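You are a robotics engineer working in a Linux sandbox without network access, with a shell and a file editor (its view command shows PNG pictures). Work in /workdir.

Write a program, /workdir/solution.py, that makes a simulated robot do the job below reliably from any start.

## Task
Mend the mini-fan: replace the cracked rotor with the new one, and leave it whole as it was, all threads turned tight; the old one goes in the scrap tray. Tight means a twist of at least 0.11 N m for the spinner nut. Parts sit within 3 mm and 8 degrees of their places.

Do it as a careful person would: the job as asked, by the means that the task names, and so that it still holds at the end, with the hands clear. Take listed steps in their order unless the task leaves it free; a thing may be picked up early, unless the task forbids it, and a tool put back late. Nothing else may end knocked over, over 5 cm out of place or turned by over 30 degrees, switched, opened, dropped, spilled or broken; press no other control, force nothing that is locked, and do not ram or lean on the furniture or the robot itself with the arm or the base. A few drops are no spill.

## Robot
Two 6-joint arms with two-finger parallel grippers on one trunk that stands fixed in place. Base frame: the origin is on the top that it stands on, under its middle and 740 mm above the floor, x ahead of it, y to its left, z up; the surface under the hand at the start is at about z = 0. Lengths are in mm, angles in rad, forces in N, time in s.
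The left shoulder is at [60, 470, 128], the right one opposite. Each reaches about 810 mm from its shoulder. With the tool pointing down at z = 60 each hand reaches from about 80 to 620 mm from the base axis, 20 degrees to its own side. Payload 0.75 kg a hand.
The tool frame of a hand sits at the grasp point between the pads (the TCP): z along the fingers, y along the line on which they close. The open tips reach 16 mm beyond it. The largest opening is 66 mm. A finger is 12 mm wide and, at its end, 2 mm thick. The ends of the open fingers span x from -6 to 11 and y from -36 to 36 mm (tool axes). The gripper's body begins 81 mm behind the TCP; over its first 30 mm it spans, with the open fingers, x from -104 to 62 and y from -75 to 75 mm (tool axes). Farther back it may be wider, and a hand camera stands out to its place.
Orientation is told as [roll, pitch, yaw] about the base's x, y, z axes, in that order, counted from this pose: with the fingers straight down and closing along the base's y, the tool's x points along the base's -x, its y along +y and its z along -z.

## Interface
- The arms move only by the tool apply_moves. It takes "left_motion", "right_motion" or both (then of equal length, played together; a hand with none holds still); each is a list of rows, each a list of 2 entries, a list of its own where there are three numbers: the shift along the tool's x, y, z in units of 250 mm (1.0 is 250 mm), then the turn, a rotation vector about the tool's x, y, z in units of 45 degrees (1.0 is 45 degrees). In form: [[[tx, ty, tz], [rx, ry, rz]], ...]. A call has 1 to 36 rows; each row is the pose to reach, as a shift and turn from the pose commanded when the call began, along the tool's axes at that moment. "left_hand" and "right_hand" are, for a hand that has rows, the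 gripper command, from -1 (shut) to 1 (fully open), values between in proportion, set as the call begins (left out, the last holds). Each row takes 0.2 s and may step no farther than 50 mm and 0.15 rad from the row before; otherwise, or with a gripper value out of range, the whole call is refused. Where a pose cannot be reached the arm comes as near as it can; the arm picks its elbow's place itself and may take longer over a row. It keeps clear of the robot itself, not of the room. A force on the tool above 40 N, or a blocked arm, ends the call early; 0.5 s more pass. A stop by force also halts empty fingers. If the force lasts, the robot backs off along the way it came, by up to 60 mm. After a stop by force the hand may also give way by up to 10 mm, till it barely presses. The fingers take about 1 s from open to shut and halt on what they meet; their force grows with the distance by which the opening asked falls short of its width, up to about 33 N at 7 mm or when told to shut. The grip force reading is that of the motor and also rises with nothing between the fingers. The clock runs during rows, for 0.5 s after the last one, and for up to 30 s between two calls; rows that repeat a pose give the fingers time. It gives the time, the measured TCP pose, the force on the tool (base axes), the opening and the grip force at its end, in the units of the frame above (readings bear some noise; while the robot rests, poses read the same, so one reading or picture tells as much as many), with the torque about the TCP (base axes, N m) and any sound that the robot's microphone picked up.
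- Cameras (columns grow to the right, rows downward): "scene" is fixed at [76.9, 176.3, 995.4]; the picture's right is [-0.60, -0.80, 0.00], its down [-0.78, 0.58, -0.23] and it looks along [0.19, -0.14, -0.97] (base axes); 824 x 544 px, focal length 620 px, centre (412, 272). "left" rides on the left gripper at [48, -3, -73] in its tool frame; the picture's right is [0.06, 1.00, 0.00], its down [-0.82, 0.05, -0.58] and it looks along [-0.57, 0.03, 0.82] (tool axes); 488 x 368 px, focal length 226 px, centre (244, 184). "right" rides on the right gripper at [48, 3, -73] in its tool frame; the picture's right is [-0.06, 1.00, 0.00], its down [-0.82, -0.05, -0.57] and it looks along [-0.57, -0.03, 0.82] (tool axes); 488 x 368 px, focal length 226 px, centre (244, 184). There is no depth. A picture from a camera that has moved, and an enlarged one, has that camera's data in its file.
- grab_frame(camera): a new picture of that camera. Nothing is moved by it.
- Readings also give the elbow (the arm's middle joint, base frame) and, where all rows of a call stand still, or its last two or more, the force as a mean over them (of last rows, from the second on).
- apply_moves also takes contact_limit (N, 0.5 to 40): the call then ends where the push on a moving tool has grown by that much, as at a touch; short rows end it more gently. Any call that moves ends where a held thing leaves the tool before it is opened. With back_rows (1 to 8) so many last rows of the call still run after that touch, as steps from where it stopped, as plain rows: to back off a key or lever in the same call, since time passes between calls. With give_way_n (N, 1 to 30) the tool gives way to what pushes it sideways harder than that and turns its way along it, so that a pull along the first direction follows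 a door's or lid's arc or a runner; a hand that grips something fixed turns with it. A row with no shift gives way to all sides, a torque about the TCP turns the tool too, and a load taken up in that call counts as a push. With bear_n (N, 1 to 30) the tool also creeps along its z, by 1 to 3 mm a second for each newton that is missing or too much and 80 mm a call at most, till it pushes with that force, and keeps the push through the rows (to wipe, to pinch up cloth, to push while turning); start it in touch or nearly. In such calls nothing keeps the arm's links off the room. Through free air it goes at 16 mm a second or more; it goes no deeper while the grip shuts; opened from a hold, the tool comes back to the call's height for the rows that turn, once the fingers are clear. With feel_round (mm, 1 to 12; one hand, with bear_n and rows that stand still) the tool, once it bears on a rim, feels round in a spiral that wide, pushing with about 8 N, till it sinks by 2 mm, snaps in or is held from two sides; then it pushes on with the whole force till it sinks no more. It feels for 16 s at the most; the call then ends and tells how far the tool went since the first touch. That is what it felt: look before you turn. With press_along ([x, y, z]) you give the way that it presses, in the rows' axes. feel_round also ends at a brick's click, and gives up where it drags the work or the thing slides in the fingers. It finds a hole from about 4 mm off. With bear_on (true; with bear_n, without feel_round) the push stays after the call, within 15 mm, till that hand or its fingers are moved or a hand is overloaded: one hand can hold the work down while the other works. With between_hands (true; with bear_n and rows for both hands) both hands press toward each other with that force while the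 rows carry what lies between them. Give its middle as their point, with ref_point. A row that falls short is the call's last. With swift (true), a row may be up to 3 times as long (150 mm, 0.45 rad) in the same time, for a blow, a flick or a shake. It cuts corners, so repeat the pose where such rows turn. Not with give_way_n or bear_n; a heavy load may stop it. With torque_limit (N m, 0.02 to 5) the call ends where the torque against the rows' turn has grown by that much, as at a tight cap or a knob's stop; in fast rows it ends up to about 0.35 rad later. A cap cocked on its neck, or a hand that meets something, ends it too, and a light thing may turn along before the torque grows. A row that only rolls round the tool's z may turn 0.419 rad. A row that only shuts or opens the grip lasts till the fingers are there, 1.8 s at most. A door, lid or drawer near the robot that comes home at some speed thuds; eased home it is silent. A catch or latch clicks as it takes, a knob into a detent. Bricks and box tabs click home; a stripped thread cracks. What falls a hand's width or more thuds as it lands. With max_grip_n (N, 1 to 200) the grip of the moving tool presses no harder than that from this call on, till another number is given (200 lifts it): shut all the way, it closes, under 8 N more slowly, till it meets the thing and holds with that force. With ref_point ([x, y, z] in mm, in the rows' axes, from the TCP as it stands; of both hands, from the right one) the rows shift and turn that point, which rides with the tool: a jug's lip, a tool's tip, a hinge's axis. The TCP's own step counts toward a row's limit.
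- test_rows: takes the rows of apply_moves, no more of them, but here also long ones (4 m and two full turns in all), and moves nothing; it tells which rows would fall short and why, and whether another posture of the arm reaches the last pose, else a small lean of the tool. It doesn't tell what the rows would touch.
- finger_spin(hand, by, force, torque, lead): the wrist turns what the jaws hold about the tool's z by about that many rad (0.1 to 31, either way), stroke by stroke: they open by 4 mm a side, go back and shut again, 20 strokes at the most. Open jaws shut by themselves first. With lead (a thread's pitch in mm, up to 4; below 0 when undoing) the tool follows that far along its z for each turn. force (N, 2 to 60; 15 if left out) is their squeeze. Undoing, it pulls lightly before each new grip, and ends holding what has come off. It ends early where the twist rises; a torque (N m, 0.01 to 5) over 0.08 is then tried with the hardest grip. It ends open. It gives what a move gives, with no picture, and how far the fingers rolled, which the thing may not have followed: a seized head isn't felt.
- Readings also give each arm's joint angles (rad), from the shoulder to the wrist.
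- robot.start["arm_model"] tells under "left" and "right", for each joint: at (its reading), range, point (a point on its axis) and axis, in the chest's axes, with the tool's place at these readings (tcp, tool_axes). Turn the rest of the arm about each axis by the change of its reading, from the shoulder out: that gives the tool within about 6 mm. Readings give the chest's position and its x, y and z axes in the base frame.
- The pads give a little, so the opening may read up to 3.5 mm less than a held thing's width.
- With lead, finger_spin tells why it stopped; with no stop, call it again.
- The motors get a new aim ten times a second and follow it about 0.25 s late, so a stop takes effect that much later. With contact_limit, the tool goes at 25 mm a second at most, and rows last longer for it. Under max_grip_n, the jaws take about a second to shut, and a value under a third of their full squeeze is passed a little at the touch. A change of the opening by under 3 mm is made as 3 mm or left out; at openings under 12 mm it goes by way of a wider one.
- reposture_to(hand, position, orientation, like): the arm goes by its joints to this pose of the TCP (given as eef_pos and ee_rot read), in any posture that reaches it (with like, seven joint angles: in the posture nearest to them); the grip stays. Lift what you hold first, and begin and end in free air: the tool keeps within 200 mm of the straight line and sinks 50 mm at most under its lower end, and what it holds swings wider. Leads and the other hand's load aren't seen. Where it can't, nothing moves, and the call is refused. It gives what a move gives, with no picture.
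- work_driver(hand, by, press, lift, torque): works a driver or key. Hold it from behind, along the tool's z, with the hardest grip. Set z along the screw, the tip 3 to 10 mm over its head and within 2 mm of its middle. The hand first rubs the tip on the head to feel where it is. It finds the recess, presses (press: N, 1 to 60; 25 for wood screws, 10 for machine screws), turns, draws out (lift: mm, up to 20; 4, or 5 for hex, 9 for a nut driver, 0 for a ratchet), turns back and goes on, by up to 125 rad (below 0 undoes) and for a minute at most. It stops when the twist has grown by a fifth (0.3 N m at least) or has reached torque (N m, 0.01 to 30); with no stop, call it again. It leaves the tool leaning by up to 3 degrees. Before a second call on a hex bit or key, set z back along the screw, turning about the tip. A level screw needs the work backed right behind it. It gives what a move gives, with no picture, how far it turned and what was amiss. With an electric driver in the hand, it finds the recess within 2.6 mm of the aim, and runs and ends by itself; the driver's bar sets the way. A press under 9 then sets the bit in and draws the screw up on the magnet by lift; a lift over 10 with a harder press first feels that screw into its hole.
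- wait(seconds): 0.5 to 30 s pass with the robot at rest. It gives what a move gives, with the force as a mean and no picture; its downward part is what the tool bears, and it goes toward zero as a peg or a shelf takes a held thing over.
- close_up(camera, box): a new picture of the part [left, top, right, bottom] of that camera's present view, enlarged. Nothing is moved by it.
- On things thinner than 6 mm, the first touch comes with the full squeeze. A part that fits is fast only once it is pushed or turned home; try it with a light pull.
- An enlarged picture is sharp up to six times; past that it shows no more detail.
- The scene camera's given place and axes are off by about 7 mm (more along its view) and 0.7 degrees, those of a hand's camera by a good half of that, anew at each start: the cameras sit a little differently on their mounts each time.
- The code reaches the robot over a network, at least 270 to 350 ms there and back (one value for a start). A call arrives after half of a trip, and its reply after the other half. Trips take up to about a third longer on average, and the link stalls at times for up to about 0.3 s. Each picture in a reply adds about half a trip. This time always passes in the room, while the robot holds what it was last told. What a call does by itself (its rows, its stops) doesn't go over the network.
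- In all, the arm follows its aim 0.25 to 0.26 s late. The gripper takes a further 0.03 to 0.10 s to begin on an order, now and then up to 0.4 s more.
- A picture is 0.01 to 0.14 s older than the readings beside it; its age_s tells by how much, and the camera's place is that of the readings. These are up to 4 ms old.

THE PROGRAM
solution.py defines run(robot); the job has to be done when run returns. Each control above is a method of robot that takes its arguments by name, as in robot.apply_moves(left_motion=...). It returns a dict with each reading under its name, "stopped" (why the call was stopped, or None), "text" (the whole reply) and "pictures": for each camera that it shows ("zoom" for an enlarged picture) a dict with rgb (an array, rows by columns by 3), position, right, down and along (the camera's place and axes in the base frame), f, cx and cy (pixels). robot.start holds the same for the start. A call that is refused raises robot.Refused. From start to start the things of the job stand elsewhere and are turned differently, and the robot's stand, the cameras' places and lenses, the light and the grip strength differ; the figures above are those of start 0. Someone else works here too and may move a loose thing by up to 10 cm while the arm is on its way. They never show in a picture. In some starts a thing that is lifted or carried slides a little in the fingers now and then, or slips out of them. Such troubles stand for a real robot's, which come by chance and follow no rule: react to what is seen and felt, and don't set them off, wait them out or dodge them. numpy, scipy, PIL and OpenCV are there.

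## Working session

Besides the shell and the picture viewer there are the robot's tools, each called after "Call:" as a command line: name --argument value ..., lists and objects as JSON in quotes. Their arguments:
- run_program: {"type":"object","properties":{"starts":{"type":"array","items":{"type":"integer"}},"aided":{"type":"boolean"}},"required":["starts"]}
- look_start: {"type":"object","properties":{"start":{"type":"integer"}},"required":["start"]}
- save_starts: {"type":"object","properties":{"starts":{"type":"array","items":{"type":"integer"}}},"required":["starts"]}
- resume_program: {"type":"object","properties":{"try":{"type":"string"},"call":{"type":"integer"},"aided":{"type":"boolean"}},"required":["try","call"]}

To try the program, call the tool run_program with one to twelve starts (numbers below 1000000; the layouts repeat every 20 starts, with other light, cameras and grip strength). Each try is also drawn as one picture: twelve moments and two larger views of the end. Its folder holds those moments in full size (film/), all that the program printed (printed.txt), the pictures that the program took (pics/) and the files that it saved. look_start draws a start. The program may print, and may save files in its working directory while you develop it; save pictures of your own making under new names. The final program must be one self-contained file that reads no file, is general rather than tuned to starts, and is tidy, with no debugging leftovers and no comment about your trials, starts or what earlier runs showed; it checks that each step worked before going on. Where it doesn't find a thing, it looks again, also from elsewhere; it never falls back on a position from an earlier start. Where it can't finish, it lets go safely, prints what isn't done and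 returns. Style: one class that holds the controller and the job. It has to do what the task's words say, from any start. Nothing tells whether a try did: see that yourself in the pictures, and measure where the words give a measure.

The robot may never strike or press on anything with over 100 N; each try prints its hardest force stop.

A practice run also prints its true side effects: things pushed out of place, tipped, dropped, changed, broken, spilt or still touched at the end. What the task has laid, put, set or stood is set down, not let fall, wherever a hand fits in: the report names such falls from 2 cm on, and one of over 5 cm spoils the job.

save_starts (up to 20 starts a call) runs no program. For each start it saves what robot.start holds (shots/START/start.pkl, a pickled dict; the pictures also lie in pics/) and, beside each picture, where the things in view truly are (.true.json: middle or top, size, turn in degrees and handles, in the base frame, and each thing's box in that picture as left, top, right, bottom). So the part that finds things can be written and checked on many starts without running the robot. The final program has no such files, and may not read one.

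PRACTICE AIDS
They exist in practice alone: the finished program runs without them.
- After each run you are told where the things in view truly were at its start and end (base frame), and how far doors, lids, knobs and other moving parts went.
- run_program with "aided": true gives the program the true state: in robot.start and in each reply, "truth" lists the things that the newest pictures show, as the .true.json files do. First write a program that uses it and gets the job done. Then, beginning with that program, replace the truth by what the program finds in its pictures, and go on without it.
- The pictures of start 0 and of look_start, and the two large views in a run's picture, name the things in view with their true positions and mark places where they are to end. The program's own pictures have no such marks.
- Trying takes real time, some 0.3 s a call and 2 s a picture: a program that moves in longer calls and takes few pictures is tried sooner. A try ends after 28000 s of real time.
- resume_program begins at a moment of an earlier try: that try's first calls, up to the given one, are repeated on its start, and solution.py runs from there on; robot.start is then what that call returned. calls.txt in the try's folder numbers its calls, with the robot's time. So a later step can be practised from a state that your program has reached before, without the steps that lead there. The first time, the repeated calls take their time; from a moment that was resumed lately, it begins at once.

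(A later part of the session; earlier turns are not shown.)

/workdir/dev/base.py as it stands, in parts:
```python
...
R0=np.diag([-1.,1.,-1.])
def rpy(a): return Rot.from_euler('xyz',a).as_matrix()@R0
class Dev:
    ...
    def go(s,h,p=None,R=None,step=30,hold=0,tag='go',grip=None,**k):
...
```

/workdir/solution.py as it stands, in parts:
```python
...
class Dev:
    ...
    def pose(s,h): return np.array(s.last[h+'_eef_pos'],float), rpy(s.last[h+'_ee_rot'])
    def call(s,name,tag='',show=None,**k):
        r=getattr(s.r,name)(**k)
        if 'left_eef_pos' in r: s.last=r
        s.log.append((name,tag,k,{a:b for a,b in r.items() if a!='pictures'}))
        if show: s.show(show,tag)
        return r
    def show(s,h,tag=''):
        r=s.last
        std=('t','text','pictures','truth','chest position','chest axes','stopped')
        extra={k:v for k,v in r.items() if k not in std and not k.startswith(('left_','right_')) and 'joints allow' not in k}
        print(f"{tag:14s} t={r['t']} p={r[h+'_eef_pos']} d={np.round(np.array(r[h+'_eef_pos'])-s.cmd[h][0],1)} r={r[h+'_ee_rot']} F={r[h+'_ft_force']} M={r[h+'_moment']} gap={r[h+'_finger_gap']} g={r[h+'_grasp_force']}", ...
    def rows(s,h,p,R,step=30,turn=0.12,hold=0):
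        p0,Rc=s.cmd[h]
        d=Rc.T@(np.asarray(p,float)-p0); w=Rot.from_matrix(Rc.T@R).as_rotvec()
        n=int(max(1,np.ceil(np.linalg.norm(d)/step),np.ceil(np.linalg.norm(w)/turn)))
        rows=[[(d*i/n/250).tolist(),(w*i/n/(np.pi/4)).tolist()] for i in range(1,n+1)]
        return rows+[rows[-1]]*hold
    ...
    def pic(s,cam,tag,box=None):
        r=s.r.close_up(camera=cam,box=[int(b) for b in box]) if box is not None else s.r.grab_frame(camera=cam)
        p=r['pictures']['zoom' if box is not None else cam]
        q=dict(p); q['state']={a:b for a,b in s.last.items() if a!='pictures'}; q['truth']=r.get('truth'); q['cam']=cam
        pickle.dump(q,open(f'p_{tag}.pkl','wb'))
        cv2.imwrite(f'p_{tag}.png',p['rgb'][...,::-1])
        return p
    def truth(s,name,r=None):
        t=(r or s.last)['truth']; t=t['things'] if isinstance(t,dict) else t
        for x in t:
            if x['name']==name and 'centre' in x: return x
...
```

View /tmp/v.png

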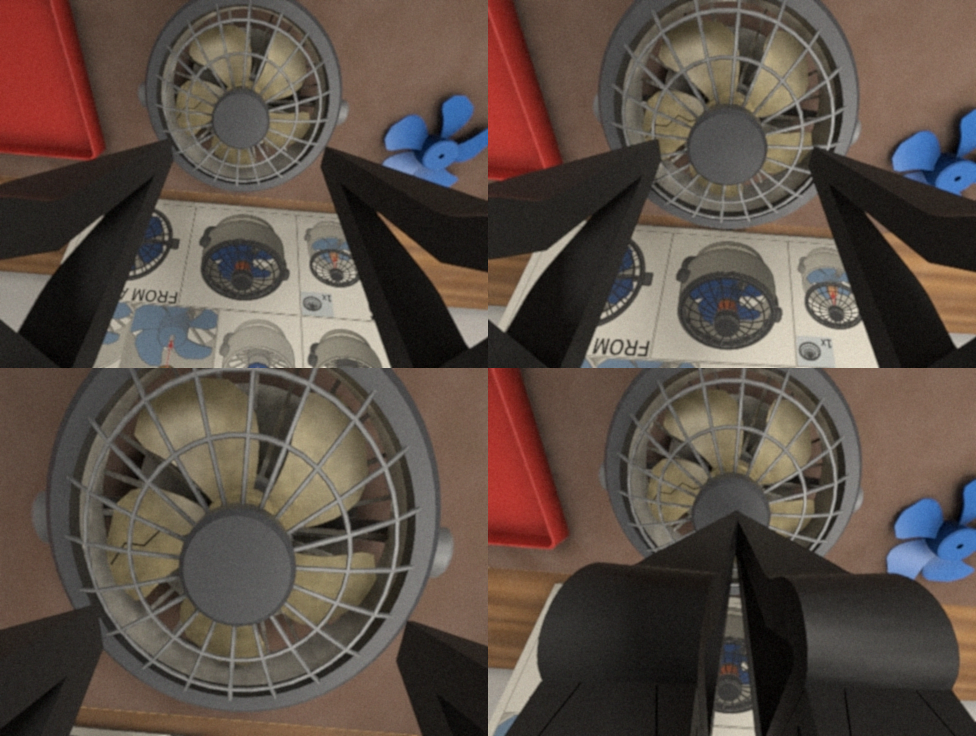

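```bash
cd /workdir; cat > dev/kin.py <<'E'
import numpy as np
from scipy.spatial.transform import Rotation as Rot
J6=[0,1,3,4,5,6]
class Kin:
    def __init__(s,m,chest):
        s.at=np.array(m['at'])[J6]; s.pt=np.array(m['point'])[J6]+chest; s.ax=np.array(m['axis'])[J6]
        s.ax/=np.linalg.norm(s.ax,axis=1)[:,None]
        s.tcp=np.array(m['tcp'])+chest; s.R=Rot.from_matrix(np.array(m['tool_axes']).T).as_matrix()
        s.lim=np.array(m['range'])[J6]
    def fk(s,q,jac=False):
        R=np.eye(3); t=np.zeros(3); P=[];A=[]
        for i in range(6):
            P.append(R@s.pt[i]+t); A.append(R@s.ax[i])
            Q=Rot.from_rotvec(s.ax[i]*(q[i]-s.at[i])).as_matrix()
            t=t+R@(s.pt[i]-Q@s.pt[i]); R=R@Q
        p=R@s.tcp+t; Rt=R@s.R
        if jac: return p,Rt,np.array([np.r_[np.cross(a,p-o),a] for a,o in zip(A,P)]).T
        return p,Rt
    def ik(s,p,R,q):
        q=np.array(q,float)
        for _ in range(60):
            p0,Rc,J=s.fk(q,True)
            e=np.r_[p-p0,200*Rot.from_matrix(R@Rc.T).as_rotvec()]; J=J*np.array([1,1,1,200,200,200])[:,None]
            if np.abs(e).max()<1e-3: break
            d=np.linalg.solve(J.T@J+4*np.eye(6),J.T@e)
            q+=d*min(1,0.3/np.abs(d).max())
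        return q
E
cat > dev/a1.py <<'E'
import sys; sys.path.insert(0,'/workdir/dev')
from base import *; from kin import *
np.set_printoptions(precision=1,suppress=True,linewidth=200)
st=pickle.load(open('shots/3/start.pkl','rb')); log=pickle.load(open('runs/003_start3/log.pkl','rb'))
h='left'; K=Kin(st['arm_model'][h],np.array([0,0,128.]))
p=np.array(st[h+'_eef_pos']);R=rpy(st[h+'_ee_rot'])
for name,tag,k,r in log:
    if h+'_motion' in k:
        row=k[h+'_motion'][-1]; p=p+R@np.array(row[0])*250; R=R@Rot.from_rotvec(np.array(row[1])*np.pi/4).as_matrix()
    q=np.array(r[h+'_joint angles'])[J6]; pf,Rf,J=K.fk(q,True)
    qc=K.ik(p,R,q)
    qm=K.ik(np.array(r[h+'_eef_pos']),rpy(r[h+'_ee_rot']),q)
    tau=J.T@np.r_[np.array(r[h+'_ft_force'])/1000,r[h+'_moment']]
    print(f'{tag:10s}',pf-r[h+'_eef_pos'],'qc',qc*1000,'e',(q-qc)*1000,'tau',np.round(tau*10,1))
E
python3 dev/a1.py
```

```text
go         [ 0.3  0.2 -0.4] qc [ 867.8   88.5 1268.3    0.1 1796.8  864.9] e [-0.8  0.5  0.7 -0.1 -0.8  1.1] tau [ 0.6 -2.2 -3.6  0.4 -1.4  0.2]
go         [-0.3 -0.1 -0.2] qc [ 969.5  653.7  682.5    0.6 1806.   968.8] e [ -2.5 -11.7  12.5   1.4  -1.   -3.8] tau [-3.4  6.6 16.3 -0.9 14.2 -0.2]
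wait       [-0.3  0.1 -0.4] qc [ 969.5  653.7  682.5    0.6 1806.   968.8] e [-2.5 -5.7  3.5  1.4  0.  -3.8] tau [-0.6  9.7 17.9 -0.2 14.  -0.3]
wait       [-0.2 -0.   0.1] qc [ 969.5  653.7  682.5    0.6 1806.   968.8] e [-2.5 -5.7  1.5  1.4  0.  -3.8] tau [-2.2  5.5 15.2 -0.7 13.7 -0.1]
wait       [-0.  -0.2  0.2] qc [ 969.5  653.7  682.5    0.6 1806.   968.8] e [-2.5 -4.7 -0.5  1.4  0.  -3.8] tau [-2.4 11.6 17.4 -0.6 12.4 -0.3]
go         [-0.  -0.1  0. ] qc [ 969.5  619.7  860.8    0.6 1661.7  968.7] e [ -2.5  28.3 -12.8   1.4  10.3  -1.7] tau [  0.4  -6.7 -19.8  -0.  -16.    0. ]
step0 1    [-0.2 -0.3  0.4] qc [ 967.9  622.7  855.6    0.6 1663.9  967.1] e [ 1.1 23.3 -2.6  1.4  5.1 -0.1] tau [-0.2  4.2  3.6  0.2  1.3 -0. ]
step0 1    [-0.4 -0.2 -0.2] qc [ 966.3  625.7  850.3    0.6 1666.2  965.5] e [ 2.7 20.3  1.7  1.4  2.8  1.5] tau [ 6.5  7.5 10.6  3.   6.   0.4]
step0 1    [-0.2  0.  -0.3] qc [ 964.8  628.7  844.9    0.6 1668.5  964. ] e [ 2.2 17.3  5.1  1.4  0.5  3. ] tau [ 4.6 11.8 11.3  2.   4.4  0.1]
step0 1    [-0.4  0.1 -0.5] qc [ 963.2  631.8  839.5    0.6 1670.8  962.4] e [ 3.8 14.2  0.5  1.4  3.2  4.6] tau [ 2.   9.7 14.4  0.8  8.7  0.1]
step0 -1   [-0.3 -0.2 -0.2] qc [ 964.8  628.7  844.9    0.6 1668.5  964. ] e [ 2.2 17.3 -6.9  1.4  5.5  3. ] tau [ 4.4  7.2 11.6  1.9  7.3  0.4]
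step0 -1   [-0.2 -0.2 -0.5] qc [ 966.3  625.7  850.3    0.6 1666.2  965.5] e [  0.7  20.3 -12.3   1.4   7.8   1.5] tau [-0.2  1.7 -0.7 -0.2 -1.8  0.1]
step0 -1   [-0.3 -0.2 -0.5] qc [ 967.9  622.7  855.6    0.6 1663.9  967.1] e [ -0.9  23.3 -17.6   1.4  10.1  -0.1] tau [ 2.4 -2.1 -6.   0.6 -4.9  0. ]
step0 -1   [-0.3  0.  -0.9] qc [ 969.5  619.7  860.8    0.6 1661.7  968.7] e [ -2.5  26.3 -20.8   1.4  12.3  -1.7] tau [  0.   -5.7 -13.    0.1  -9.6  -0.3]
step0 -1   [ 0.2 -0.1  0.4] qc [ 971.1  616.7  866.     0.6 1659.4  970.3] e [ -4.1  27.3 -21.    1.4  10.6  -3.3] tau [  0.5  -7.9 -16.6  -0.  -12.   -0.1]
step1 1    [-0.4 -0.1  0.2] qc [ 970.   612.4  873.5    0.6 1656.3  969.2] e [ -1.   31.6 -21.5   1.4  12.7  -0.2] tau [ -3.4  -8.  -16.7  -1.3 -11.9  -0.1]
step1 1    [-0.4 -0.2 -0.3] qc [ 968.9  608.1  880.9    0.6 1653.1  968.1] e [  0.1  35.9 -14.9   1.4   8.9   0.9] tau [ -1.6 -10.2 -20.8  -0.7 -14.8  -0.2]
step1 1    [-0.4 -0.   0.6] qc [ 967.8  603.9  888.2    0.6 1650.   967. ] e [  1.2  38.1 -17.2   1.4  10.    2. ] tau [  2.3 -10.4 -21.9   0.8 -15.9   0. ]
step1 1    [-0.5  0.1  0.2] qc [ 966.7  599.7  895.5    0.6 1646.9  965.9] e [  2.3  42.3 -22.5   1.4  13.1   3.1] tau [  2.3  -4.5 -17.6   0.9 -14.8  -0.3]
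step1 -1   [-0.6  0.1 -0.3] qc [ 967.8  603.9  888.2    0.6 1650.   967. ] e [  1.2  38.1 -14.2   1.4  10.    2. ] tau [  0.9  -6.4 -18.9   0.6 -15.1  -0.1]
step1 -1   [-0.4 -0.2 -0. ] qc [ 968.9  608.1  880.9    0.6 1653.1  968.1] e [ 0.1 32.9 -6.9  1.4  4.9  0.9] tau [ 0.6  1.5 -2.8  0.5 -3.4  0.1]
step1 -1   [ 0.   0.1 -0.4] qc [ 970.   612.4  873.5    0.6 1656.3  969.2] e [-1.  28.6 -2.5 -0.6  3.7 -0.2] tau [ 4.6  8.3  9.4  1.7  4.2 -0.2]
step1 -1   [ 0.5 -0.  -0.1] qc [ 971.1  616.7  866.     0.6 1659.4  970.3] e [-2.1 24.3 -4.  -0.6  3.6 -1.3] tau [ 1.  12.6 12.1  0.4  4.6 -0.2]
step1 -1   [ 0.4 -0.  -0.5] qc [ 972.2  621.   858.4    0.6 1662.7  971.3] e [-2.2 20.   3.6 -0.6  0.3 -2.3] tau [-2.9  5.3  6.7 -1.4  3.2 -0.3]
step2 1    [ 0.4  0.2 -0.6] qc [ 972.2  621.5  854.2    0.6 1666.4  971.3] e [-2.2 19.5 -2.2 -0.6  2.6 -1.3] tau [-1.3 13.4 14.1 -0.2  5.9  0.3]
step2 1    [ 0.4  0.3 -0.8] qc [ 972.2  622.1  849.9    0.6 1670.1  971.3] e [-2.2 18.9  0.1 -0.6  1.9 -1.3] tau [ 0.6  9.7 12.9  0.2  7.   0. ]
step2 1    [ 0.6  0.1 -0.7] qc [ 972.2  622.6  845.6    0.6 1673.9  971.3] e [-2.2 18.4 -7.6 -0.6  3.1 -1.3] tau [ 3.8  9.8 12.   1.6  6.1 -0.3]
step2 1    [ 0.5  0.4 -0.9] qc [ 972.2  623.2  841.3    0.6 1677.7  971.4] e [-2.2 17.8 -5.3 -0.6  3.3 -1.4] tau [ 2.7  8.1 13.7  1.2  9.1 -0.1]
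step2 -1   [0.8 0.3 0.2] qc [ 972.2  622.6  845.6    0.6 1673.9  971.3] e [ -2.2  16.4 -12.6  -0.6   8.1  -1.3] tau [-2.4 -0.1 -1.7 -0.7 -1.4  0.3]
step2 -1   [0.4 0.4 0.1] qc [ 972.2  622.1  849.9    0.6 1670.1  971.3] e [ -2.2  16.9 -15.9  -0.6   8.9  -1.3] tau [  3.9 -13.  -13.1   1.6  -5.3   0.1]
step2 -1   [0.6 0.3 0.1] qc [ 972.2  621.5  854.2    0.6 1666.4  971.3] e [ -2.2  17.5 -11.2  -0.6   5.6  -1.3] tau [  0.8  -6.6 -11.8   0.5  -7.9  -0.2]
step2 -1   [0.6 0.2 0.1] qc [ 972.2  621.   858.4    0.6 1662.7  971.3] e [ -2.2  18.  -13.4  -0.6   7.3  -1.3] tau [  1.6  -8.4 -16.5   0.6 -11.5  -0.3]
step2 -1   [ 0.5  0.5 -0.4] qc [ 972.2  620.6  862.6    0.6 1659.   971.3] e [ -2.2  18.4 -10.6  -0.6   6.   -1.3] tau [ -7.5  -6.3 -13.6  -2.6 -10.1  -0. ]
go         [ 0.3  0.3 -0.2] qc [ 972.2  620.6  862.6    0.6 1659.   971.3] e [-0.2 18.4 -0.6 -2.6 -4.  -1.3] tau [ -0.3  -1.3 -10.7   0.2  -9.8  -0.1]
```

```bash
cd /workdir; cat > dev/vis.py <<'E'
import numpy as np, cv2, pickle
from scipy.spatial.transform import Rotation as Rot
from scipy.ndimage import map_coordinates
class View:
    def __init__(s,p):
        s.rgb=p['rgb']; s.pos=np.array(p['position'],float)
        s.R=Rot.from_matrix(np.array([p['right'],p['down'],p['along']])).as_matrix()
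        s.f=p['f']; s.c=np.array([p['cx'],p['cy']]); s.p=p
    def project(s,P):
        q=(np.asarray(P,float)-s.pos)@s.R.T
        return s.c+s.f*q[...,:2]/q[...,2:]
    def ray(s,uv):
        uv=np.asarray(uv,float)
        d=np.concatenate([(uv-s.c)/s.f,np.ones(uv.shape[:-1]+(1,))],-1)@s.R
        return d/np.linalg.norm(d,axis=-1,keepdims=True)
    def on_z(s,uv,z):
        d=s.ray(uv); return s.pos+d*((z-s.pos[2])/d[...,2:])
def load(f): return View(pickle.load(open(f,'rb')))
def circle(c,tilt,r,z,n=90):
    t=np.linspace(0,2*np.pi,n,endpoint=False)
    Q=Rot.from_rotvec([tilt[0],tilt[1],0]).as_matrix()
    return np.asarray(c)+np.c_[r*np.cos(t),r*np.sin(t),np.full(n,z)]@Q.T
def big(v,k=2): return cv2.resize(v.rgb,None,fx=k,fy=k,interpolation=cv2.INTER_CUBIC)
def dots(im,uv,k,col=(0,255,0)):
    for u,w in uv*k:
        if 0<=u<im.shape[1] and 0<=w<im.shape[0]: im[int(w),int(u)]=col
def save(im,f='/tmp/v.png'): cv2.imwrite(f,np.ascontiguousarray(im[...,::-1]))
def sheet(ims,cols,f='/tmp/v.png'):
    h=max(i.shape[0] for i in ims); w=max(i.shape[1] for i in ims)
    W=np.zeros((h*((len(ims)+cols-1)//cols),w*cols,3),np.uint8)
    for k,i in enumerate(ims): W[(k//cols)*h:(k//cols)*h+i.shape[0],(k%cols)*w:(k%cols)*w+i.shape[1]]=i
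    save(W,f)
E
cat > dev/a2.py <<'E'
import sys; sys.path.insert(0,'/workdir/dev')
from vis import *
ims=[]
for n in ('az','bz','cz','bf'):
    v=load(f'runs/003_start3/p_{n}.pkl'); print(v.f,v.c,v.p['age_s']); im=big(v,1.5)
    for r,z in((18,131),(77,106)): dots(im,v.project(circle([355,40,0],[0,0],r,z,300)),1.5)
    p=np.array(v.p['state']['left_eef_pos']); R=Rot.from_euler('xyz',v.p['state']['left_ee_rot']).as_matrix()@np.diag([-1,1,-1])
    print(R.T@(v.pos-p))
    g=v.p['state']['left_finger_gap']/2
    for sy in(-1,1): dots(im,v.project(p+np.array([[x,sy*g,16] for x in np.linspace(-6,6,30)])@R.T),1.5,(255,255,0))
    ims.append(im)
sheet(ims,2)
E
python3 dev/a2.py
```

```text
451.2 [244. 328.] 0.116
[ 47.24781051  -3.18794897 -73.28247664]
451.2 [244. 328.] 0.123
[ 48.06034716  -3.58404052 -72.23148679]
917.5 [244.  261.3] 0.142
[ 47.36121706  -3.0097638  -73.70553873]
225.6 [244. 184.] 0.124
[ 48.06194709  -3.48196299 -72.3293521 ]
```

View /tmp/v.png

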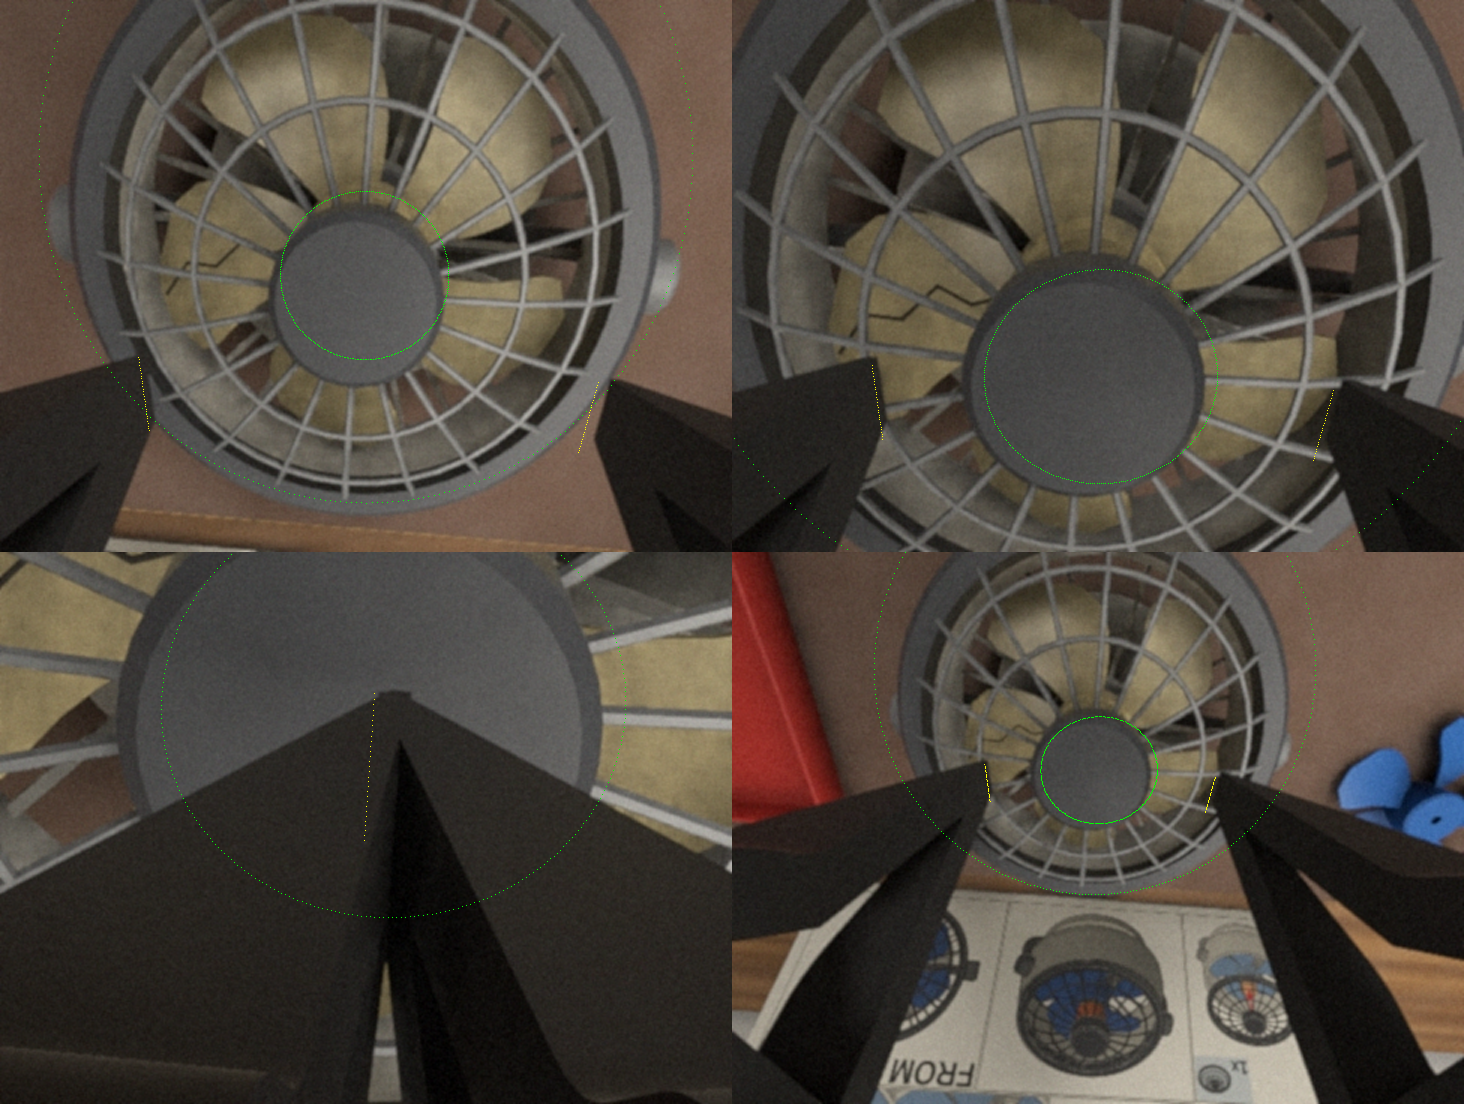

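```bash
cd /workdir; cat > dev/e2.py <<'E'
def run(robot):
    D=Dev(robot); D.show=lambda *a,**k:None
    K={h:Kin(robot.start['arm_model'][h],np.array([0,0,128.])) for h in('left','right')}
    def q(h): return np.array(D.last[h+'_joint angles'])[J6]
    D.go('right',[330,-150,180],R0); D.go('left',[330,80,180],R0)
    for h in ('left','right'):
        qc=K[h].ik(*D.cmd[h],q(h))
        for j in range(6):
            st=[3,6,6,4,4,4][j]*1e-3
            out=[]
            for s in [1]*9+[-1]*16+[1]*7:
                qc[j]+=s*st
                p,R=K[h].fk(qc); D.go(h,p,R,tag=f'j{j}')
                out.append(np.round((q(h)-qc)*1000))
            out=np.array(out).astype(int)
            print(h,j,' '.join(map(str,out[:,j])),'| others',out.min(0),out.max(0))
        D.go(h,[300,300 if h=='left' else -300,220],R0)
    D.save()
E
cat dev/base.py dev/kin.py dev/e2.py > solution.py
```

```text
(no output)
```

Call:
run_program --starts '[3]'

```text
start 3: the program ran to its end; ended at 410 s after 388 calls; force stops 0; side effects: none; picture: runs/004_start3/film.png
truly, at the start (base frame, mm): new rotor middle [399.0, 274.0, 20.0], turned 93.0 degrees; brass collar middle [355.0, 40.0, 92.0], turned -90.0 degrees; spinner nut middle [355.0, 40.0, 104.0], turned -90.0 degrees; fan guard middle [355.0, 40.0, 110.0], turned -90.0 degrees; cracked rotor middle [358.0, 40.0, 76.0], turned -90.0 degrees; scrap tray top [355.0, -225.0, 12.0], turned -90.0 degrees; scrap tray middle [355.0, -225.0, 22.0], turned -90.0 degrees; mini-fan middle [355.0, 40.0, 57.0], turned -90.0 degrees; brown project board middle [355.0, 30.0, 11.0], turned -90.0 degrees; leaflet middle [615.0, 30.0, 133.0], turned -90.0 degrees
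truly, at the end (base frame, mm): new rotor middle [399.0, 274.0, 20.0], turned 93.0 degrees; brass collar middle [355.0, 40.0, 92.0], turned -90.0 degrees; spinner nut middle [355.0, 40.0, 104.0], turned -90.0 degrees; fan guard middle [355.0, 40.0, 110.0], turned -90.0 degrees; cracked rotor middle [358.0, 40.0, 76.0], turned -90.0 degrees; scrap tray top [355.0, -225.0, 12.0], turned -90.0 degrees; scrap tray middle [355.0, -225.0, 22.0], turned -90.0 degrees; mini-fan middle [355.0, 40.0, 57.0], turned -90.0 degrees; brown project board middle [355.0, 30.0, 11.0], turned -90.0 degrees; teal t-shirt middle [357.0, 623.0, 44.0], its own corners (two of the hem, then the upper outer ends) [[349.0, 717.0, 4.0], [376.0, 613.0, 2.0], [229.0, 704.0, 12.0], [417.0, 692.0, 1.0]], the middle of its top edge [326.0, 513.0, 4.0], 12% lying open; leaflet middle [615.0, 30.0, 133.0], turned -90.0 degrees
left 0 -3 -2 -4 -3 -1 -2 -2 -1 -2 1 4 5 4 4 5 5 4 4 5 3 4 3 3 2 4 -1 -2 0 -1 -1 0 0 | others [-4 -8 -2 -1 -6 -1] [ 5 -1  5 -1  7  3]
left 1 -7 -9 -10 -11 -3 -9 -6 -10 -9 -3 3 9 15 21 27 31 28 27 30 32 29 25 31 30 27 19 13 7 1 -5 -9 -15 | others [  0 -15  -4  -4  -6   1] [ 2 32  5  1  5  3]
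left 2 -1 2 -2 2 3 -1 -5 -3 -7 1 7 8 5 11 5 7 11 3 9 7 7 12 5 6 10 3 0 -4 4 3 -1 0 | others [ -2 -13  -7  -4  -7   1] [ 0 -4 12  1  3  1]
left 3 -7 -6 -6 -5 -5 -6 -8 -9 -9 -3 1 3 0 4 -3 1 0 4 1 5 -1 3 0 4 1 -3 -7 -6 -3 -5 -9 -6 | others [-2 -4 -2 -9 -6  1] [ 0 -1  5  5  3  1]
left 4 -3 -7 -9 -8 -8 -9 -11 -6 -9 -3 5 3 7 -6 -2 0 4 7 5 8 -1 2 -1 3 7 3 -1 -5 -2 -5 -9 -13 | others [ -2  -1   0  -4 -13   1] [0 1 7 1 8 1]
left 5 -3 -3 -7 -10 -10 -11 -4 -5 -9 -5 -1 3 0 4 5 4 8 10 5 4 8 8 5 4 8 4 0 -4 -4 -8 -11 -2 | others [ -2   1   0  -4 -13 -11] [ 0  3  5  1  1 10]
right 0 -4 -5 -5 -1 -2 -3 -4 -2 -2 1 3 2 3 1 1 0 1 1 0 0 -1 -1 0 0 -1 -4 -5 -5 -2 -5 -5 -4 | others [-5  0 -6 -1 -3 -3] [3 1 2 2 5 2]
right 1 -6 -12 -11 -17 -16 -15 -14 -17 -14 -6 0 6 12 16 22 23 20 24 18 22 21 25 21 23 21 15 9 1 -5 -11 -14 -11 | others [ -3 -17  -1  -3  -3  -2] [ 1 25  4  2  2  2]
right 2 -4 -8 -7 -6 -7 -6 -5 -4 1 7 9 8 7 10 5 10 5 4 8 11 3 4 4 7 8 2 1 4 -1 2 3 2 | others [ -3 -11  -8  -3  -5  -2] [-1 -6 11  2  5  0]
right 3 -5 -4 -1 -5 -2 -1 -5 -3 -2 4 4 5 5 7 6 1 4 4 5 5 6 6 3 6 8 4 0 3 -1 0 -2 -1 | others [-4 -6  2 -5 -5 -2] [-1 -4  6  8 -2  0]
right 4 -6 -8 -10 -4 -2 -3 -5 -6 -5 -1 0 4 6 8 4 6 10 -2 2 6 0 4 4 5 0 -6 -6 -8 -9 -8 -8 -3 | others [ -4  -4   2  -3 -10  -2] [-3 -4  6  1 10 -2]
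right 5 -6 -10 -8 -9 -8 -6 -5 -9 -8 -4 0 -3 1 -2 2 -1 3 5 2 -4 0 4 4 0 2 -2 -6 -3 -7 -8 -12 -14 | others [ -4  -4   4  -3  -5 -14] [-3 -4  8  2 -2  5]
```

```bash
cd /workdir; cat > dev/ctl.py <<'E'
import os,pickle
LEAD_UP=np.array([.003,.011,.003,.005,.006,.006]); LEAD_DN=np.array([-.002,-.025,-.007,-.003,-.004,-.004])
MODEL=MODELSTR
class Dev2(Dev):
    def __init__(s,robot):
        super().__init__(robot)
        am=robot.start.get('arm_model',MODEL)
        s.K={h:Kin(am[h],np.array([0,0,128.])) for h in('left','right')}
        s.qc={h:s.q(h) for h in s.K}
    def q(s,h):
        return s.K[h].ik(*s.pose(h),np.array(s.last[h+'_joint angles'])[J6])
    def sync(s,h):
        s.qc[h]=s.q(h); s.cmd[h]=s.K[h].fk(s.qc[h])
    def move(s,h,p=None,R=None,step=25,hold=1,tag='move',grip=None,**k):
        K=s.K[h]; p0,Rm=s.pose(h); q=s.q(h); q0=q.copy()
        p=p0 if p is None else np.asarray(p,float); R=Rm if R is None else R
        w=Rot.from_matrix(R@Rm.T).as_rotvec()
        n=int(max(1,np.ceil(np.linalg.norm(p-p0)/step),np.ceil(np.linalg.norm(w)/0.1)))
        pc,Rc=K.fk(s.qc[h]); lead=s.qc[h]-q; rows=[]; at=q.copy()
        for i in range(1,n+1):
            q=K.ik(p0+(p-p0)*i/n,Rot.from_rotvec(w*i/n).as_matrix()@Rm,q)
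            up=q-at>0.002; dn=q-at<-0.002
            c=np.where(up,q+LEAD_UP,np.where(dn,q+LEAD_DN,at+lead))
            at=np.where(up|dn,q,at); lead=c-at
            pi,Ri=K.fk(c)
            rows.append([(Rc.T@(pi-pc)/250).tolist(),(Rot.from_matrix(Rc.T@Ri).as_rotvec()/(np.pi/4)).tolist()])
        k[h+'_motion']=rows+[rows[-1]]*hold
        if grip is not None: k[h+'_hand']=grip
        r=s.call('apply_moves',tag,**k)
        s.qc[h]=c; s.cmd[h]=(p,R); s.show(h,tag)
        if r['stopped']: s.sync(h)
        else:
            qm=s.q(h); s.qc[h]=qm+np.clip(c-qm,LEAD_DN-.003,LEAD_UP+.003)
        return r
    def hand(s,h,gap,n=5,tag='hand',**k):
        k[h+'_motion']=[[[0,0,0],[0,0,0]]]*n; k[h+'_hand']=gap/33-1
        r=s.call('apply_moves',tag,show=h,**k); return r
    def shot(s,cam,tag,P,half):
        p=s.r.grab_frame(camera=cam)['pictures'][cam]; H,W=p['rgb'].shape[:2]
        d=np.asarray(P,float)-p['position']; z=d@p['along']
        u=p['cx']+p['f']*(d@p['right'])/z; v=p['cy']+p['f']*(d@p['down'])/z; a=min(H/2,p['f']*half/z); b=a*W/H
        u=np.clip(u,b,W-b); v=np.clip(v,a,H-a)
        return s.pic(cam,tag,[u-b,v-a,u+b,v+a])
def side(h,target,dist,z,tilt=45):
    sh=np.array([60,470 if h=='left' else -470]); d=np.asarray(target[:2])-sh; az=np.arctan2(d[1],d[0])
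    R=Rot.from_euler('yz',[-np.radians(tilt),az]).as_matrix()@R0
    return np.r_[np.asarray(target[:2])-dist*d/np.linalg.norm(d),z],R
E
cat > dev/mk.sh <<'E'
#!/bin/bash
cd /workdir
python3 - "$1" <<'P'
import pickle,sys
m=pickle.load(open('shots/3/start.pkl','rb'))['arm_model']
t=''.join(open(f'dev/{n}.py').read() for n in('base','kin','ctl',sys.argv[1])).replace('MODELSTR',repr(m))
open('solution.py','w').write(t)
P
E
chmod +x dev/mk.sh
cat > dev/e3.py <<'E'
def run(robot):
    D=Dev2(robot); h='left'; fan=np.array([355,40,0.])
    D.move('right',*side('right',fan,150,190)); D.move('right',*side('right',fan,150,105))
    D.shot('right','side0',fan+[0,0,95],60); D.shot('right','side1',fan+[0,0,115],25)
    D.move(h,fan+[0,-2,190],R0); D.move(h,fan+[0,-2,160],R0);D.move(h,fan+[0,-2,160],R0)
    D.move(h,fan+[0,-2,134],R0,step=8)
    D.shot('right','side2',fan+[0,0,125],40); D.pic(h,'g0')
    D.hand(h,0,n=8); D.pic(h,'g1');D.shot('right','side3',fan+[0,0,125],40)
    for i in range(6):
        D.move(h,fan+[0,-2,134+4*(i+1)],R0); print(D.truth('fan guard'))
    D.move(h,fan+[0,-2,185],R0); print(D.truth('fan guard'))
    D.pic(h,'g2');D.shot('right','side4',fan+[0,0,125],65); D.shot('right','side5',fan+[0,0,100],22)
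    D.save()
E
dev/mk.sh e3
```

```text
(no output)
```

Call:
run_program --starts '[3]' --aided true

```text
start 3: the program ran to its end; ended at 32 s after 29 calls; force stops 0; side effects: fan body was pushed out of place; fan guard is still touched; picture: runs/005_start3/film.png
truly, at the start (base frame, mm): new rotor middle [399.0, 274.0, 20.0], turned 93.0 degrees; brass collar middle [355.0, 40.0, 92.0], turned -90.0 degrees; spinner nut middle [355.0, 40.0, 104.0], turned -90.0 degrees; fan guard middle [355.0, 40.0, 110.0], turned -90.0 degrees; cracked rotor middle [358.0, 40.0, 76.0], turned -90.0 degrees; scrap tray top [355.0, -225.0, 12.0], turned -90.0 degrees; scrap tray middle [355.0, -225.0, 22.0], turned -90.0 degrees; mini-fan middle [355.0, 40.0, 57.0], turned -90.0 degrees; brown project board middle [355.0, 30.0, 11.0], turned -90.0 degrees; leaflet middle [615.0, 30.0, 133.0], turned -90.0 degrees
truly, at the end (base frame, mm): new rotor middle [399.0, 274.0, 20.0], turned 93.0 degrees; fan guard middle [354.0, 43.0, 160.0], turned -91.0 degrees; cracked rotor middle [357.0, 43.0, 126.0], turned -91.0 degrees; scrap tray top [355.0, -225.0, 12.0], turned -90.0 degrees; mini-fan middle [353.0, 43.0, 107.0], turned -91.0 degrees; brown project board middle [355.0, 30.0, 11.0], turned -90.0 degrees; scrap tray middle [355.0, -225.0, 22.0], turned -90.0 degrees; leaflet middle [615.0, 30.0, 133.0], turned -90.0 degrees
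, -7.2, 2.0] M=[0.06, 0.06, -0.03] gap=65.9 g=0.0  
move           t=12.7 p=[354.1, 36.6, 158.6] d=[-0.9 -1.4 -1.4] r=[-0.004, 0.004, -0.004] F=[4.4, -6.0, 0.7] M=[-0.09, -0.06, 0.03] gap=65.9 g=0.0  
move           t=14.6 p=[356.0, 36.6, 134.0] d=[ 1.  -1.4  0. ] r=[-0.003, -0.005, 0.005] F=[5.1, -7.7, 1.6] M=[0.1, 0.06, 0.0] gap=65.9 g=0.1  
hand           t=18.9 p=[355.6, 36.8, 134.5] d=[ 0.6 -1.2  0.5] r=[-0.003, -0.005, 0.005] F=[1.6, -2.6, -1.0] M=[0.05, -0.04, -0.02] gap=38.5 g=33.4  
move           t=21.7 p=[354.3, 38.4, 137.6] d=[-0.7  0.4 -0.4] r=[0.005, 0.0, 0.0] F=[-2.5, 2.8, -7.3] M=[-0.05, -0.09, 0.02] gap=38.5 g=32.8  
{'name': 'fan guard', 'centre': [353.0, 43.0, 114.0], 'size': [154.0, 154.0, 42.0], 'yaw': -90.0, 'tilt': 0, 'foot_top_z': [92.0, 135.0]}
move           t=22.9 p=[353.9, 38.2, 143.2] d=[-1.1  0.2  1.2] r=[0.003, 0.0, 0.0] F=[-1.9, 3.4, -7.6] M=[-0.07, -0.09, 0.02] gap=38.5 g=32.4  
{'name': 'fan guard', 'centre': [353.0, 43.0, 119.0], 'size': [154.0, 154.0, 42.0], 'yaw': -90.0, 'tilt': 0, 'foot_top_z': [98.0, 141.0]}
move           t=24.2 p=[354.8, 39.2, 145.4] d=[-0.2  1.2 -0.6] r=[0.003, 0.004, 0.0] F=[-1.3, 2.8, -7.2] M=[-0.02, -0.09, 0.02] gap=38.5 g=32.9  
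{'name': 'fan guard', 'centre': [354.0, 44.0, 121.0], 'size': [154.0, 154.0, 42.0], 'yaw': -91.0, 'tilt': 0, 'foot_top_z': [100.0, 143.0]}
move           t=25.4 p=[354.8, 38.9, 151.0] d=[-0.2  0.9  1. ] r=[0.002, 0.002, 0.0] F=[-2.2, 3.3, -8.2] M=[-0.02, -0.12, -0.02] gap=38.5 g=32.4  
{'name': 'fan guard', 'centre': [354.0, 43.0, 127.0], 'size': [154.0, 154.0, 42.0], 'yaw': -91.0, 'tilt': 0, 'foot_top_z': [105.0, 148.0]}
move           t=26.7 p=[355.3, 38.6, 149.0] d=[ 0.3  0.6 -5. ] r=[0.012, 0.009, 0.0] F=[-3.8, 6.4, -7.5] M=[-0.07, -0.07, 0.02] gap=38.5 g=32.8  
{'name': 'fan guard', 'centre': [354.0, 43.0, 125.0], 'size': [154.0, 154.0, 42.0], 'yaw': -91.0, 'tilt': 1, 'foot_top_z': [102.0, 147.0]}
move           t=27.9 p=[354.9, 38.5, 152.5] d=[-0.1  0.5 -5.5] r=[0.012, 0.009, -0.002] F=[-0.6, 0.5, -8.2] M=[-0.06, -0.09, -0.03] gap=38.5 g=33.2  
{'name': 'fan guard', 'centre': [354.0, 43.0, 128.0], 'size': [154.0, 154.0, 42.0], 'yaw': -91.0, 'tilt': 1, 'foot_top_z': [106.0, 151.0]}
move           t=29.4 p=[354.3, 38.2, 183.7] d=[-0.7  0.2 -1.3] r=[0.005, 0.007, 0.004] F=[-4.5, 7.5, -8.5] M=[-0.06, -0.08, 0.02] gap=38.5 g=33.1  
{'name': 'fan guard', 'centre': [354.0, 43.0, 160.0], 'size': [154.0, 154.0, 42.0], 'yaw': -91.0, 'tilt': 1, 'foot_top_z': [138.0, 182.0]}
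```

```bash
cd /workdir; cat > dev/sh.py <<'E'
import sys; sys.path.insert(0,'/workdir/dev')
from vis import *
d=sys.argv[1]; cols=int(sys.argv[2]); k=float(sys.argv[3]); ims=[]
for n in sys.argv[4:]:
    v=load(f'{d}/p_{n}.pkl'); im=v.rgb
    g=min(2.2,235/np.percentile(im,99.5)); im=np.clip(im*g,0,255).astype(np.uint8)
    im=cv2.resize(im,None,fx=k*488/im.shape[1],fy=k*488/im.shape[1],interpolation=cv2.INTER_CUBIC)
    if 'side' in n: im=np.ascontiguousarray(im[::-1,::-1])
    cv2.putText(im,n,(4,14),0,0.5,(255,255,0),1); ims.append(im)
sheet(ims,cols)
E
python3 dev/sh.py runs/005_start3 3 1 side0 side1 side2 side3 side4 g1
```

```text
(no output)
```

View /tmp/v.png

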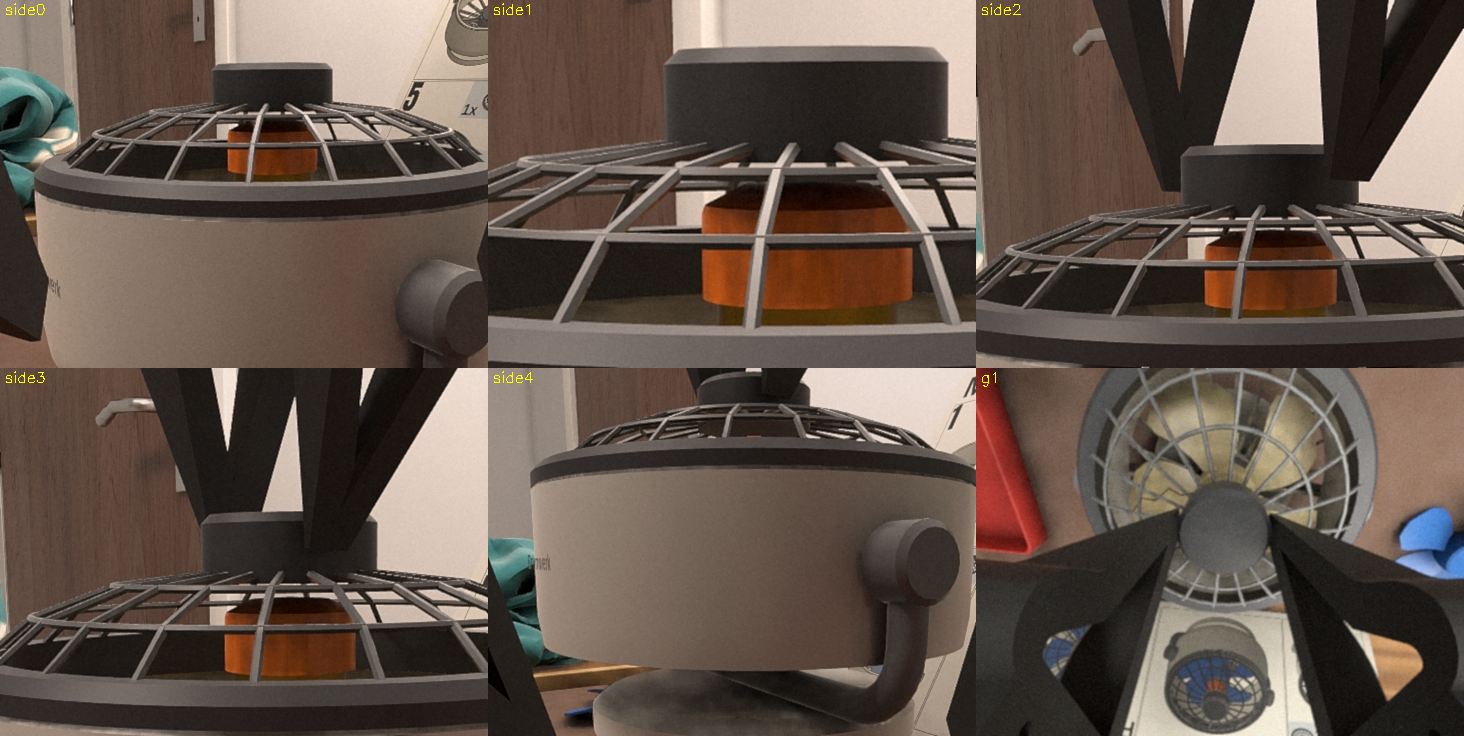

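```bash
cd /workdir; cat runs/005_start3/calls.txt | tr '\n' ';'; cat > dev/e4.py <<'E'
def T(D,*names):
    print('   ',[(n[:9],x['centre'],x['yaw'],x['tilt']) for n in names for x in [D.truth(n)] if x])
def run(robot):
    D=Dev2(robot); h='left'
    D.call('wait',seconds=.5); D.sync(h)
    p,R=D.pose(h)
    for a in (0.1,0.2,0.3,0.4,0.2,0,-0.2,-0.4,0):
        D.move(h,p,Rot.from_euler('z',a).as_matrix()@R); T(D,'fan guard','mini-fan')
    D.save()
E
dev/mk.sh e4
```

```text
1 3.5 s apply_moves;2 5.4 s apply_moves;3 5.7 s grab_frame;4 6.2 s close_up;5 6.7 s grab_frame;6 7.2 s close_up;7 10.0 s apply_moves;8 11.5 s apply_moves;9 12.7 s apply_moves;10 14.6 s apply_moves;11 14.9 s grab_frame;12 15.4 s close_up;13 15.9 s grab_frame;14 18.9 s apply_moves;15 19.3 s grab_frame;16 19.8 s grab_frame;17 20.3 s close_up;18 21.7 s apply_moves;19 22.9 s apply_moves;20 24.2 s apply_moves;21 25.4 s apply_moves;22 26.7 s apply_moves;23 27.9 s apply_moves;24 29.4 s apply_moves;25 29.7 s grab_frame;26 30.2 s grab_frame;27 30.7 s close_up;28 31.2 s grab_frame;29 31.7 s close_up;
```

Call:
resume_program --try "runs/005_start3" --call 14 --aided true

```text
start 3: the program ran to its end; ended at 34 s after 10 calls; force stops 0; side effects: fan guard is still touched; picture: runs/006_start3/film.png
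truly, at the start (base frame, mm): new rotor middle [399.0, 274.0, 20.0], turned 93.0 degrees; brass collar middle [355.0, 40.0, 92.0], turned -90.0 degrees; spinner nut middle [355.0, 40.0, 104.0], turned -90.0 degrees; fan guard middle [355.0, 40.0, 110.0], turned -90.0 degrees; cracked rotor middle [358.0, 40.0, 76.0], turned -90.0 degrees; scrap tray top [355.0, -225.0, 12.0], turned -90.0 degrees; scrap tray middle [355.0, -225.0, 22.0], turned -90.0 degrees; mini-fan middle [355.0, 40.0, 57.0], turned -90.0 degrees; brown project board middle [355.0, 30.0, 11.0], turned -90.0 degrees; leaflet middle [615.0, 30.0, 133.0], turned -90.0 degrees
truly, at the end (base frame, mm): new rotor middle [399.0, 274.0, 20.0], turned 93.0 degrees; brass collar middle [352.0, 38.0, 95.0], turned -90.0 degrees; spinner nut middle [353.0, 37.0, 108.0], turned -90.0 degrees; fan guard middle [353.0, 37.0, 114.0], turned -91.0 degrees; cracked rotor middle [355.0, 37.0, 79.0], turned -90.0 degrees; scrap tray top [355.0, -225.0, 12.0], turned -90.0 degrees; mini-fan middle [351.0, 37.0, 60.0], turned -90.0 degrees; brown project board middle [355.0, 30.0, 11.0], turned -90.0 degrees; scrap tray middle [355.0, -225.0, 22.0], turned -90.0 degrees; leaflet middle [615.0, 30.0, 133.0], turned -90.0 degrees
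move           t=21.5 p=[355.4, 36.9, 134.7] d=[-0.1  0.1  0. ] r=[-0.003, -0.005, 0.108] F=[2.5, -5.1, -0.5] M=[0.02, -0.03, 0.0] gap=38.5 g=32.9  
    [('fan guard', [355.0, 41.0, 110.0], -84.0, 0), ('mini-fan', [354.0, 41.0, 57.0], -84.0, 0)]
move           t=22.8 p=[352.9, 35.1, 134.6] d=[-2.6 -1.7 -0.1] r=[-0.007, -0.002, 0.197] F=[3.2, -6.5, 0.8] M=[-0.11, 0.05, -0.11] gap=38.5 g=33.0  
    [('fan guard', [352.0, 39.0, 110.0], -79.0, 0), ('mini-fan', [352.0, 39.0, 57.0], -79.0, 0)]
move           t=24.2 p=[352.7, 35.9, 135.0] d=[-2.8 -0.9  0.3] r=[-0.002, -0.003, 0.295] F=[-2.5, 1.7, -1.1] M=[-0.16, 0.0, -0.02] gap=38.5 g=33.1  
    [('fan guard', [352.0, 40.0, 111.0], -74.0, 1), ('mini-fan', [352.0, 41.0, 58.0], -74.0, 1)]
move           t=25.7 p=[355.7, 38.3, 135.9] d=[0.2 1.5 1.2] r=[0.0, -0.011, 0.41] F=[0.5, -0.3, 0.7] M=[0.1, 0.0, 0.01] gap=38.5 g=33.3  
    [('fan guard', [355.0, 43.0, 112.0], -67.0, 1), ('mini-fan', [354.0, 44.0, 59.0], -67.0, 1)]
move           t=27.3 p=[355.8, 36.5, 136.8] d=[ 0.3 -0.3  2.1] r=[-0.009, -0.005, 0.208] F=[-1.6, 0.7, -5.4] M=[0.11, 0.07, 0.03] gap=38.5 g=32.8  
    [('fan guard', [355.0, 41.0, 112.0], -79.0, 0), ('mini-fan', [355.0, 40.0, 59.0], -79.0, 0)]
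move           t=28.9 p=[355.4, 37.1, 134.9] d=[-0.1  0.3  0.2] r=[-0.003, -0.005, 0.024] F=[-0.2, -0.8, 1.5] M=[0.48, -0.07, 0.22] gap=38.5 g=32.5  
    [('fan guard', [355.0, 41.0, 111.0], -89.0, 1), ('mini-fan', [355.0, 41.0, 57.0], -89.0, 1)]
move           t=30.6 p=[356.1, 38.3, 134.7] d=[0.6 1.5 0. ] r=[0.003, -0.007, -0.187] F=[1.8, -1.2, 1.6] M=[0.36, -0.06, 0.28] gap=38.5 g=32.7  
    [('fan guard', [355.0, 43.0, 111.0], -101.0, 1), ('mini-fan', [355.0, 43.0, 58.0], -101.0, 1)]
move           t=32.2 p=[356.0, 40.4, 134.8] d=[0.5 3.6 0.1] r=[0.007, 0.002, -0.396] F=[-1.8, 4.3, -3.7] M=[0.4, -0.13, 0.14] gap=38.9 g=32.7  
    [('fan guard', [355.0, 45.0, 111.0], -113.0, 1), ('mini-fan', [354.0, 45.0, 58.0], -112.0, 1)]
move           t=34.3 p=[353.9, 33.4, 137.5] d=[-1.6 -3.4  2.8] r=[-0.018, -0.003, -0.014] F=[-3.5, 5.1, -7.0] M=[-0.05, -0.04, 0.0] gap=38.5 g=32.9  
    [('fan guard', [353.0, 37.0, 114.0], -91.0, 2), ('mini-fan', [351.0, 37.0, 60.0], -90.0, 2)]
```

```bash
cd /workdir; cat > dev/a3.py <<'E'
import sys; sys.path.insert(0,'/workdir/dev')
from vis import *
from scipy.optimize import least_squares
np.set_printoptions(precision=1,suppress=True)
# silhouette points picked in the flipped sheet
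def un(v,u,w): return np.array([488-u,368-w])
def at_plane(v,uv,c):
    d=v.ray(uv); n=(np.r_[c,0]-v.pos); n[2]=0; n/=np.linalg.norm(n)
    P=v.pos+d*((np.r_[c,0]-v.pos)@n/(d@n)); return np.array([np.cross(n,P-np.r_[c,0])[2],P[2]])
v=load('runs/005_start3/p_side1.pkl'); print(v.pos)
for n,(u,w) in dict(knobL=(665,65),knobR=(949,62),knobtopL=(678,49),knobtopR=(934,47),knobbot=(665,142),nutL=(703,207),nutR=(912,207),nutbot=(703,297)).items():
    print(n,at_plane(v,un(v,u-488,w),[355,40]))
v=load('runs/005_start3/p_side0.pkl')
for n,(u,w) in dict(knobtopL=(218,64),knobtopR=(327,64),ringLtop=(36,172),ringLbot=(36,192)).items():
    print(n,at_plane(v,un(v,u,w),[355,40]))
for n,(u,w) in dict(pivtop=(470,280),pivbot=(470,360)).items():
    print(n,at_plane(v,un(v,u,w),[355,40-91]))
v=load('runs/005_start3/p_side4.pkl')
for n,(u,w) in dict(ringLtop=(532,466),ringLbot=(532,484),drumbotL=(543,640),baseL=(594,706),baseR=(914,710)).items():
    print(n,at_plane(v,un(v,u-488,w-368),[353,43])-[0,50])
for n,(u,w) in dict(pivtop=(927,521),pivbot=(927,604),pivc=(927,563)).items():
    print(n,at_plane(v,un(v,u-488,w-368),[353,43-91])-[0,50])
E
python3 dev/a3.py
```

```text
[ 234.7 -161.6  126. ]
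knobL [  8.  130.9]
knobR [-30.7 129.7]
knobtopL [  6.2 132.9]
knobtopR [-28.7 131.8]
knobbot [  8.6 120.5]
nutL [  3.8 111.5]
nutR [-25.  110.2]
nutbot [ 4.5 99. ]
knobtopL [  6.1 132.9]
knobtopR [-28.7 131.5]
ringLtop [ 66.6 101. ]
ringLbot [67.2 94.5]
pivtop [-3.5 80.8]
pivbot [-3.7 61.9]
ringLtop [ 63.7 106.3]
ringLbot [ 64.3 100.3]
drumbotL [65.7 46. ]
baseL [49.6 20.8]
baseR [-69.7  13.1]
pivtop [-3.8 79.3]
pivbot [-4.  59.5]
pivc [-3.9 69.4]
```

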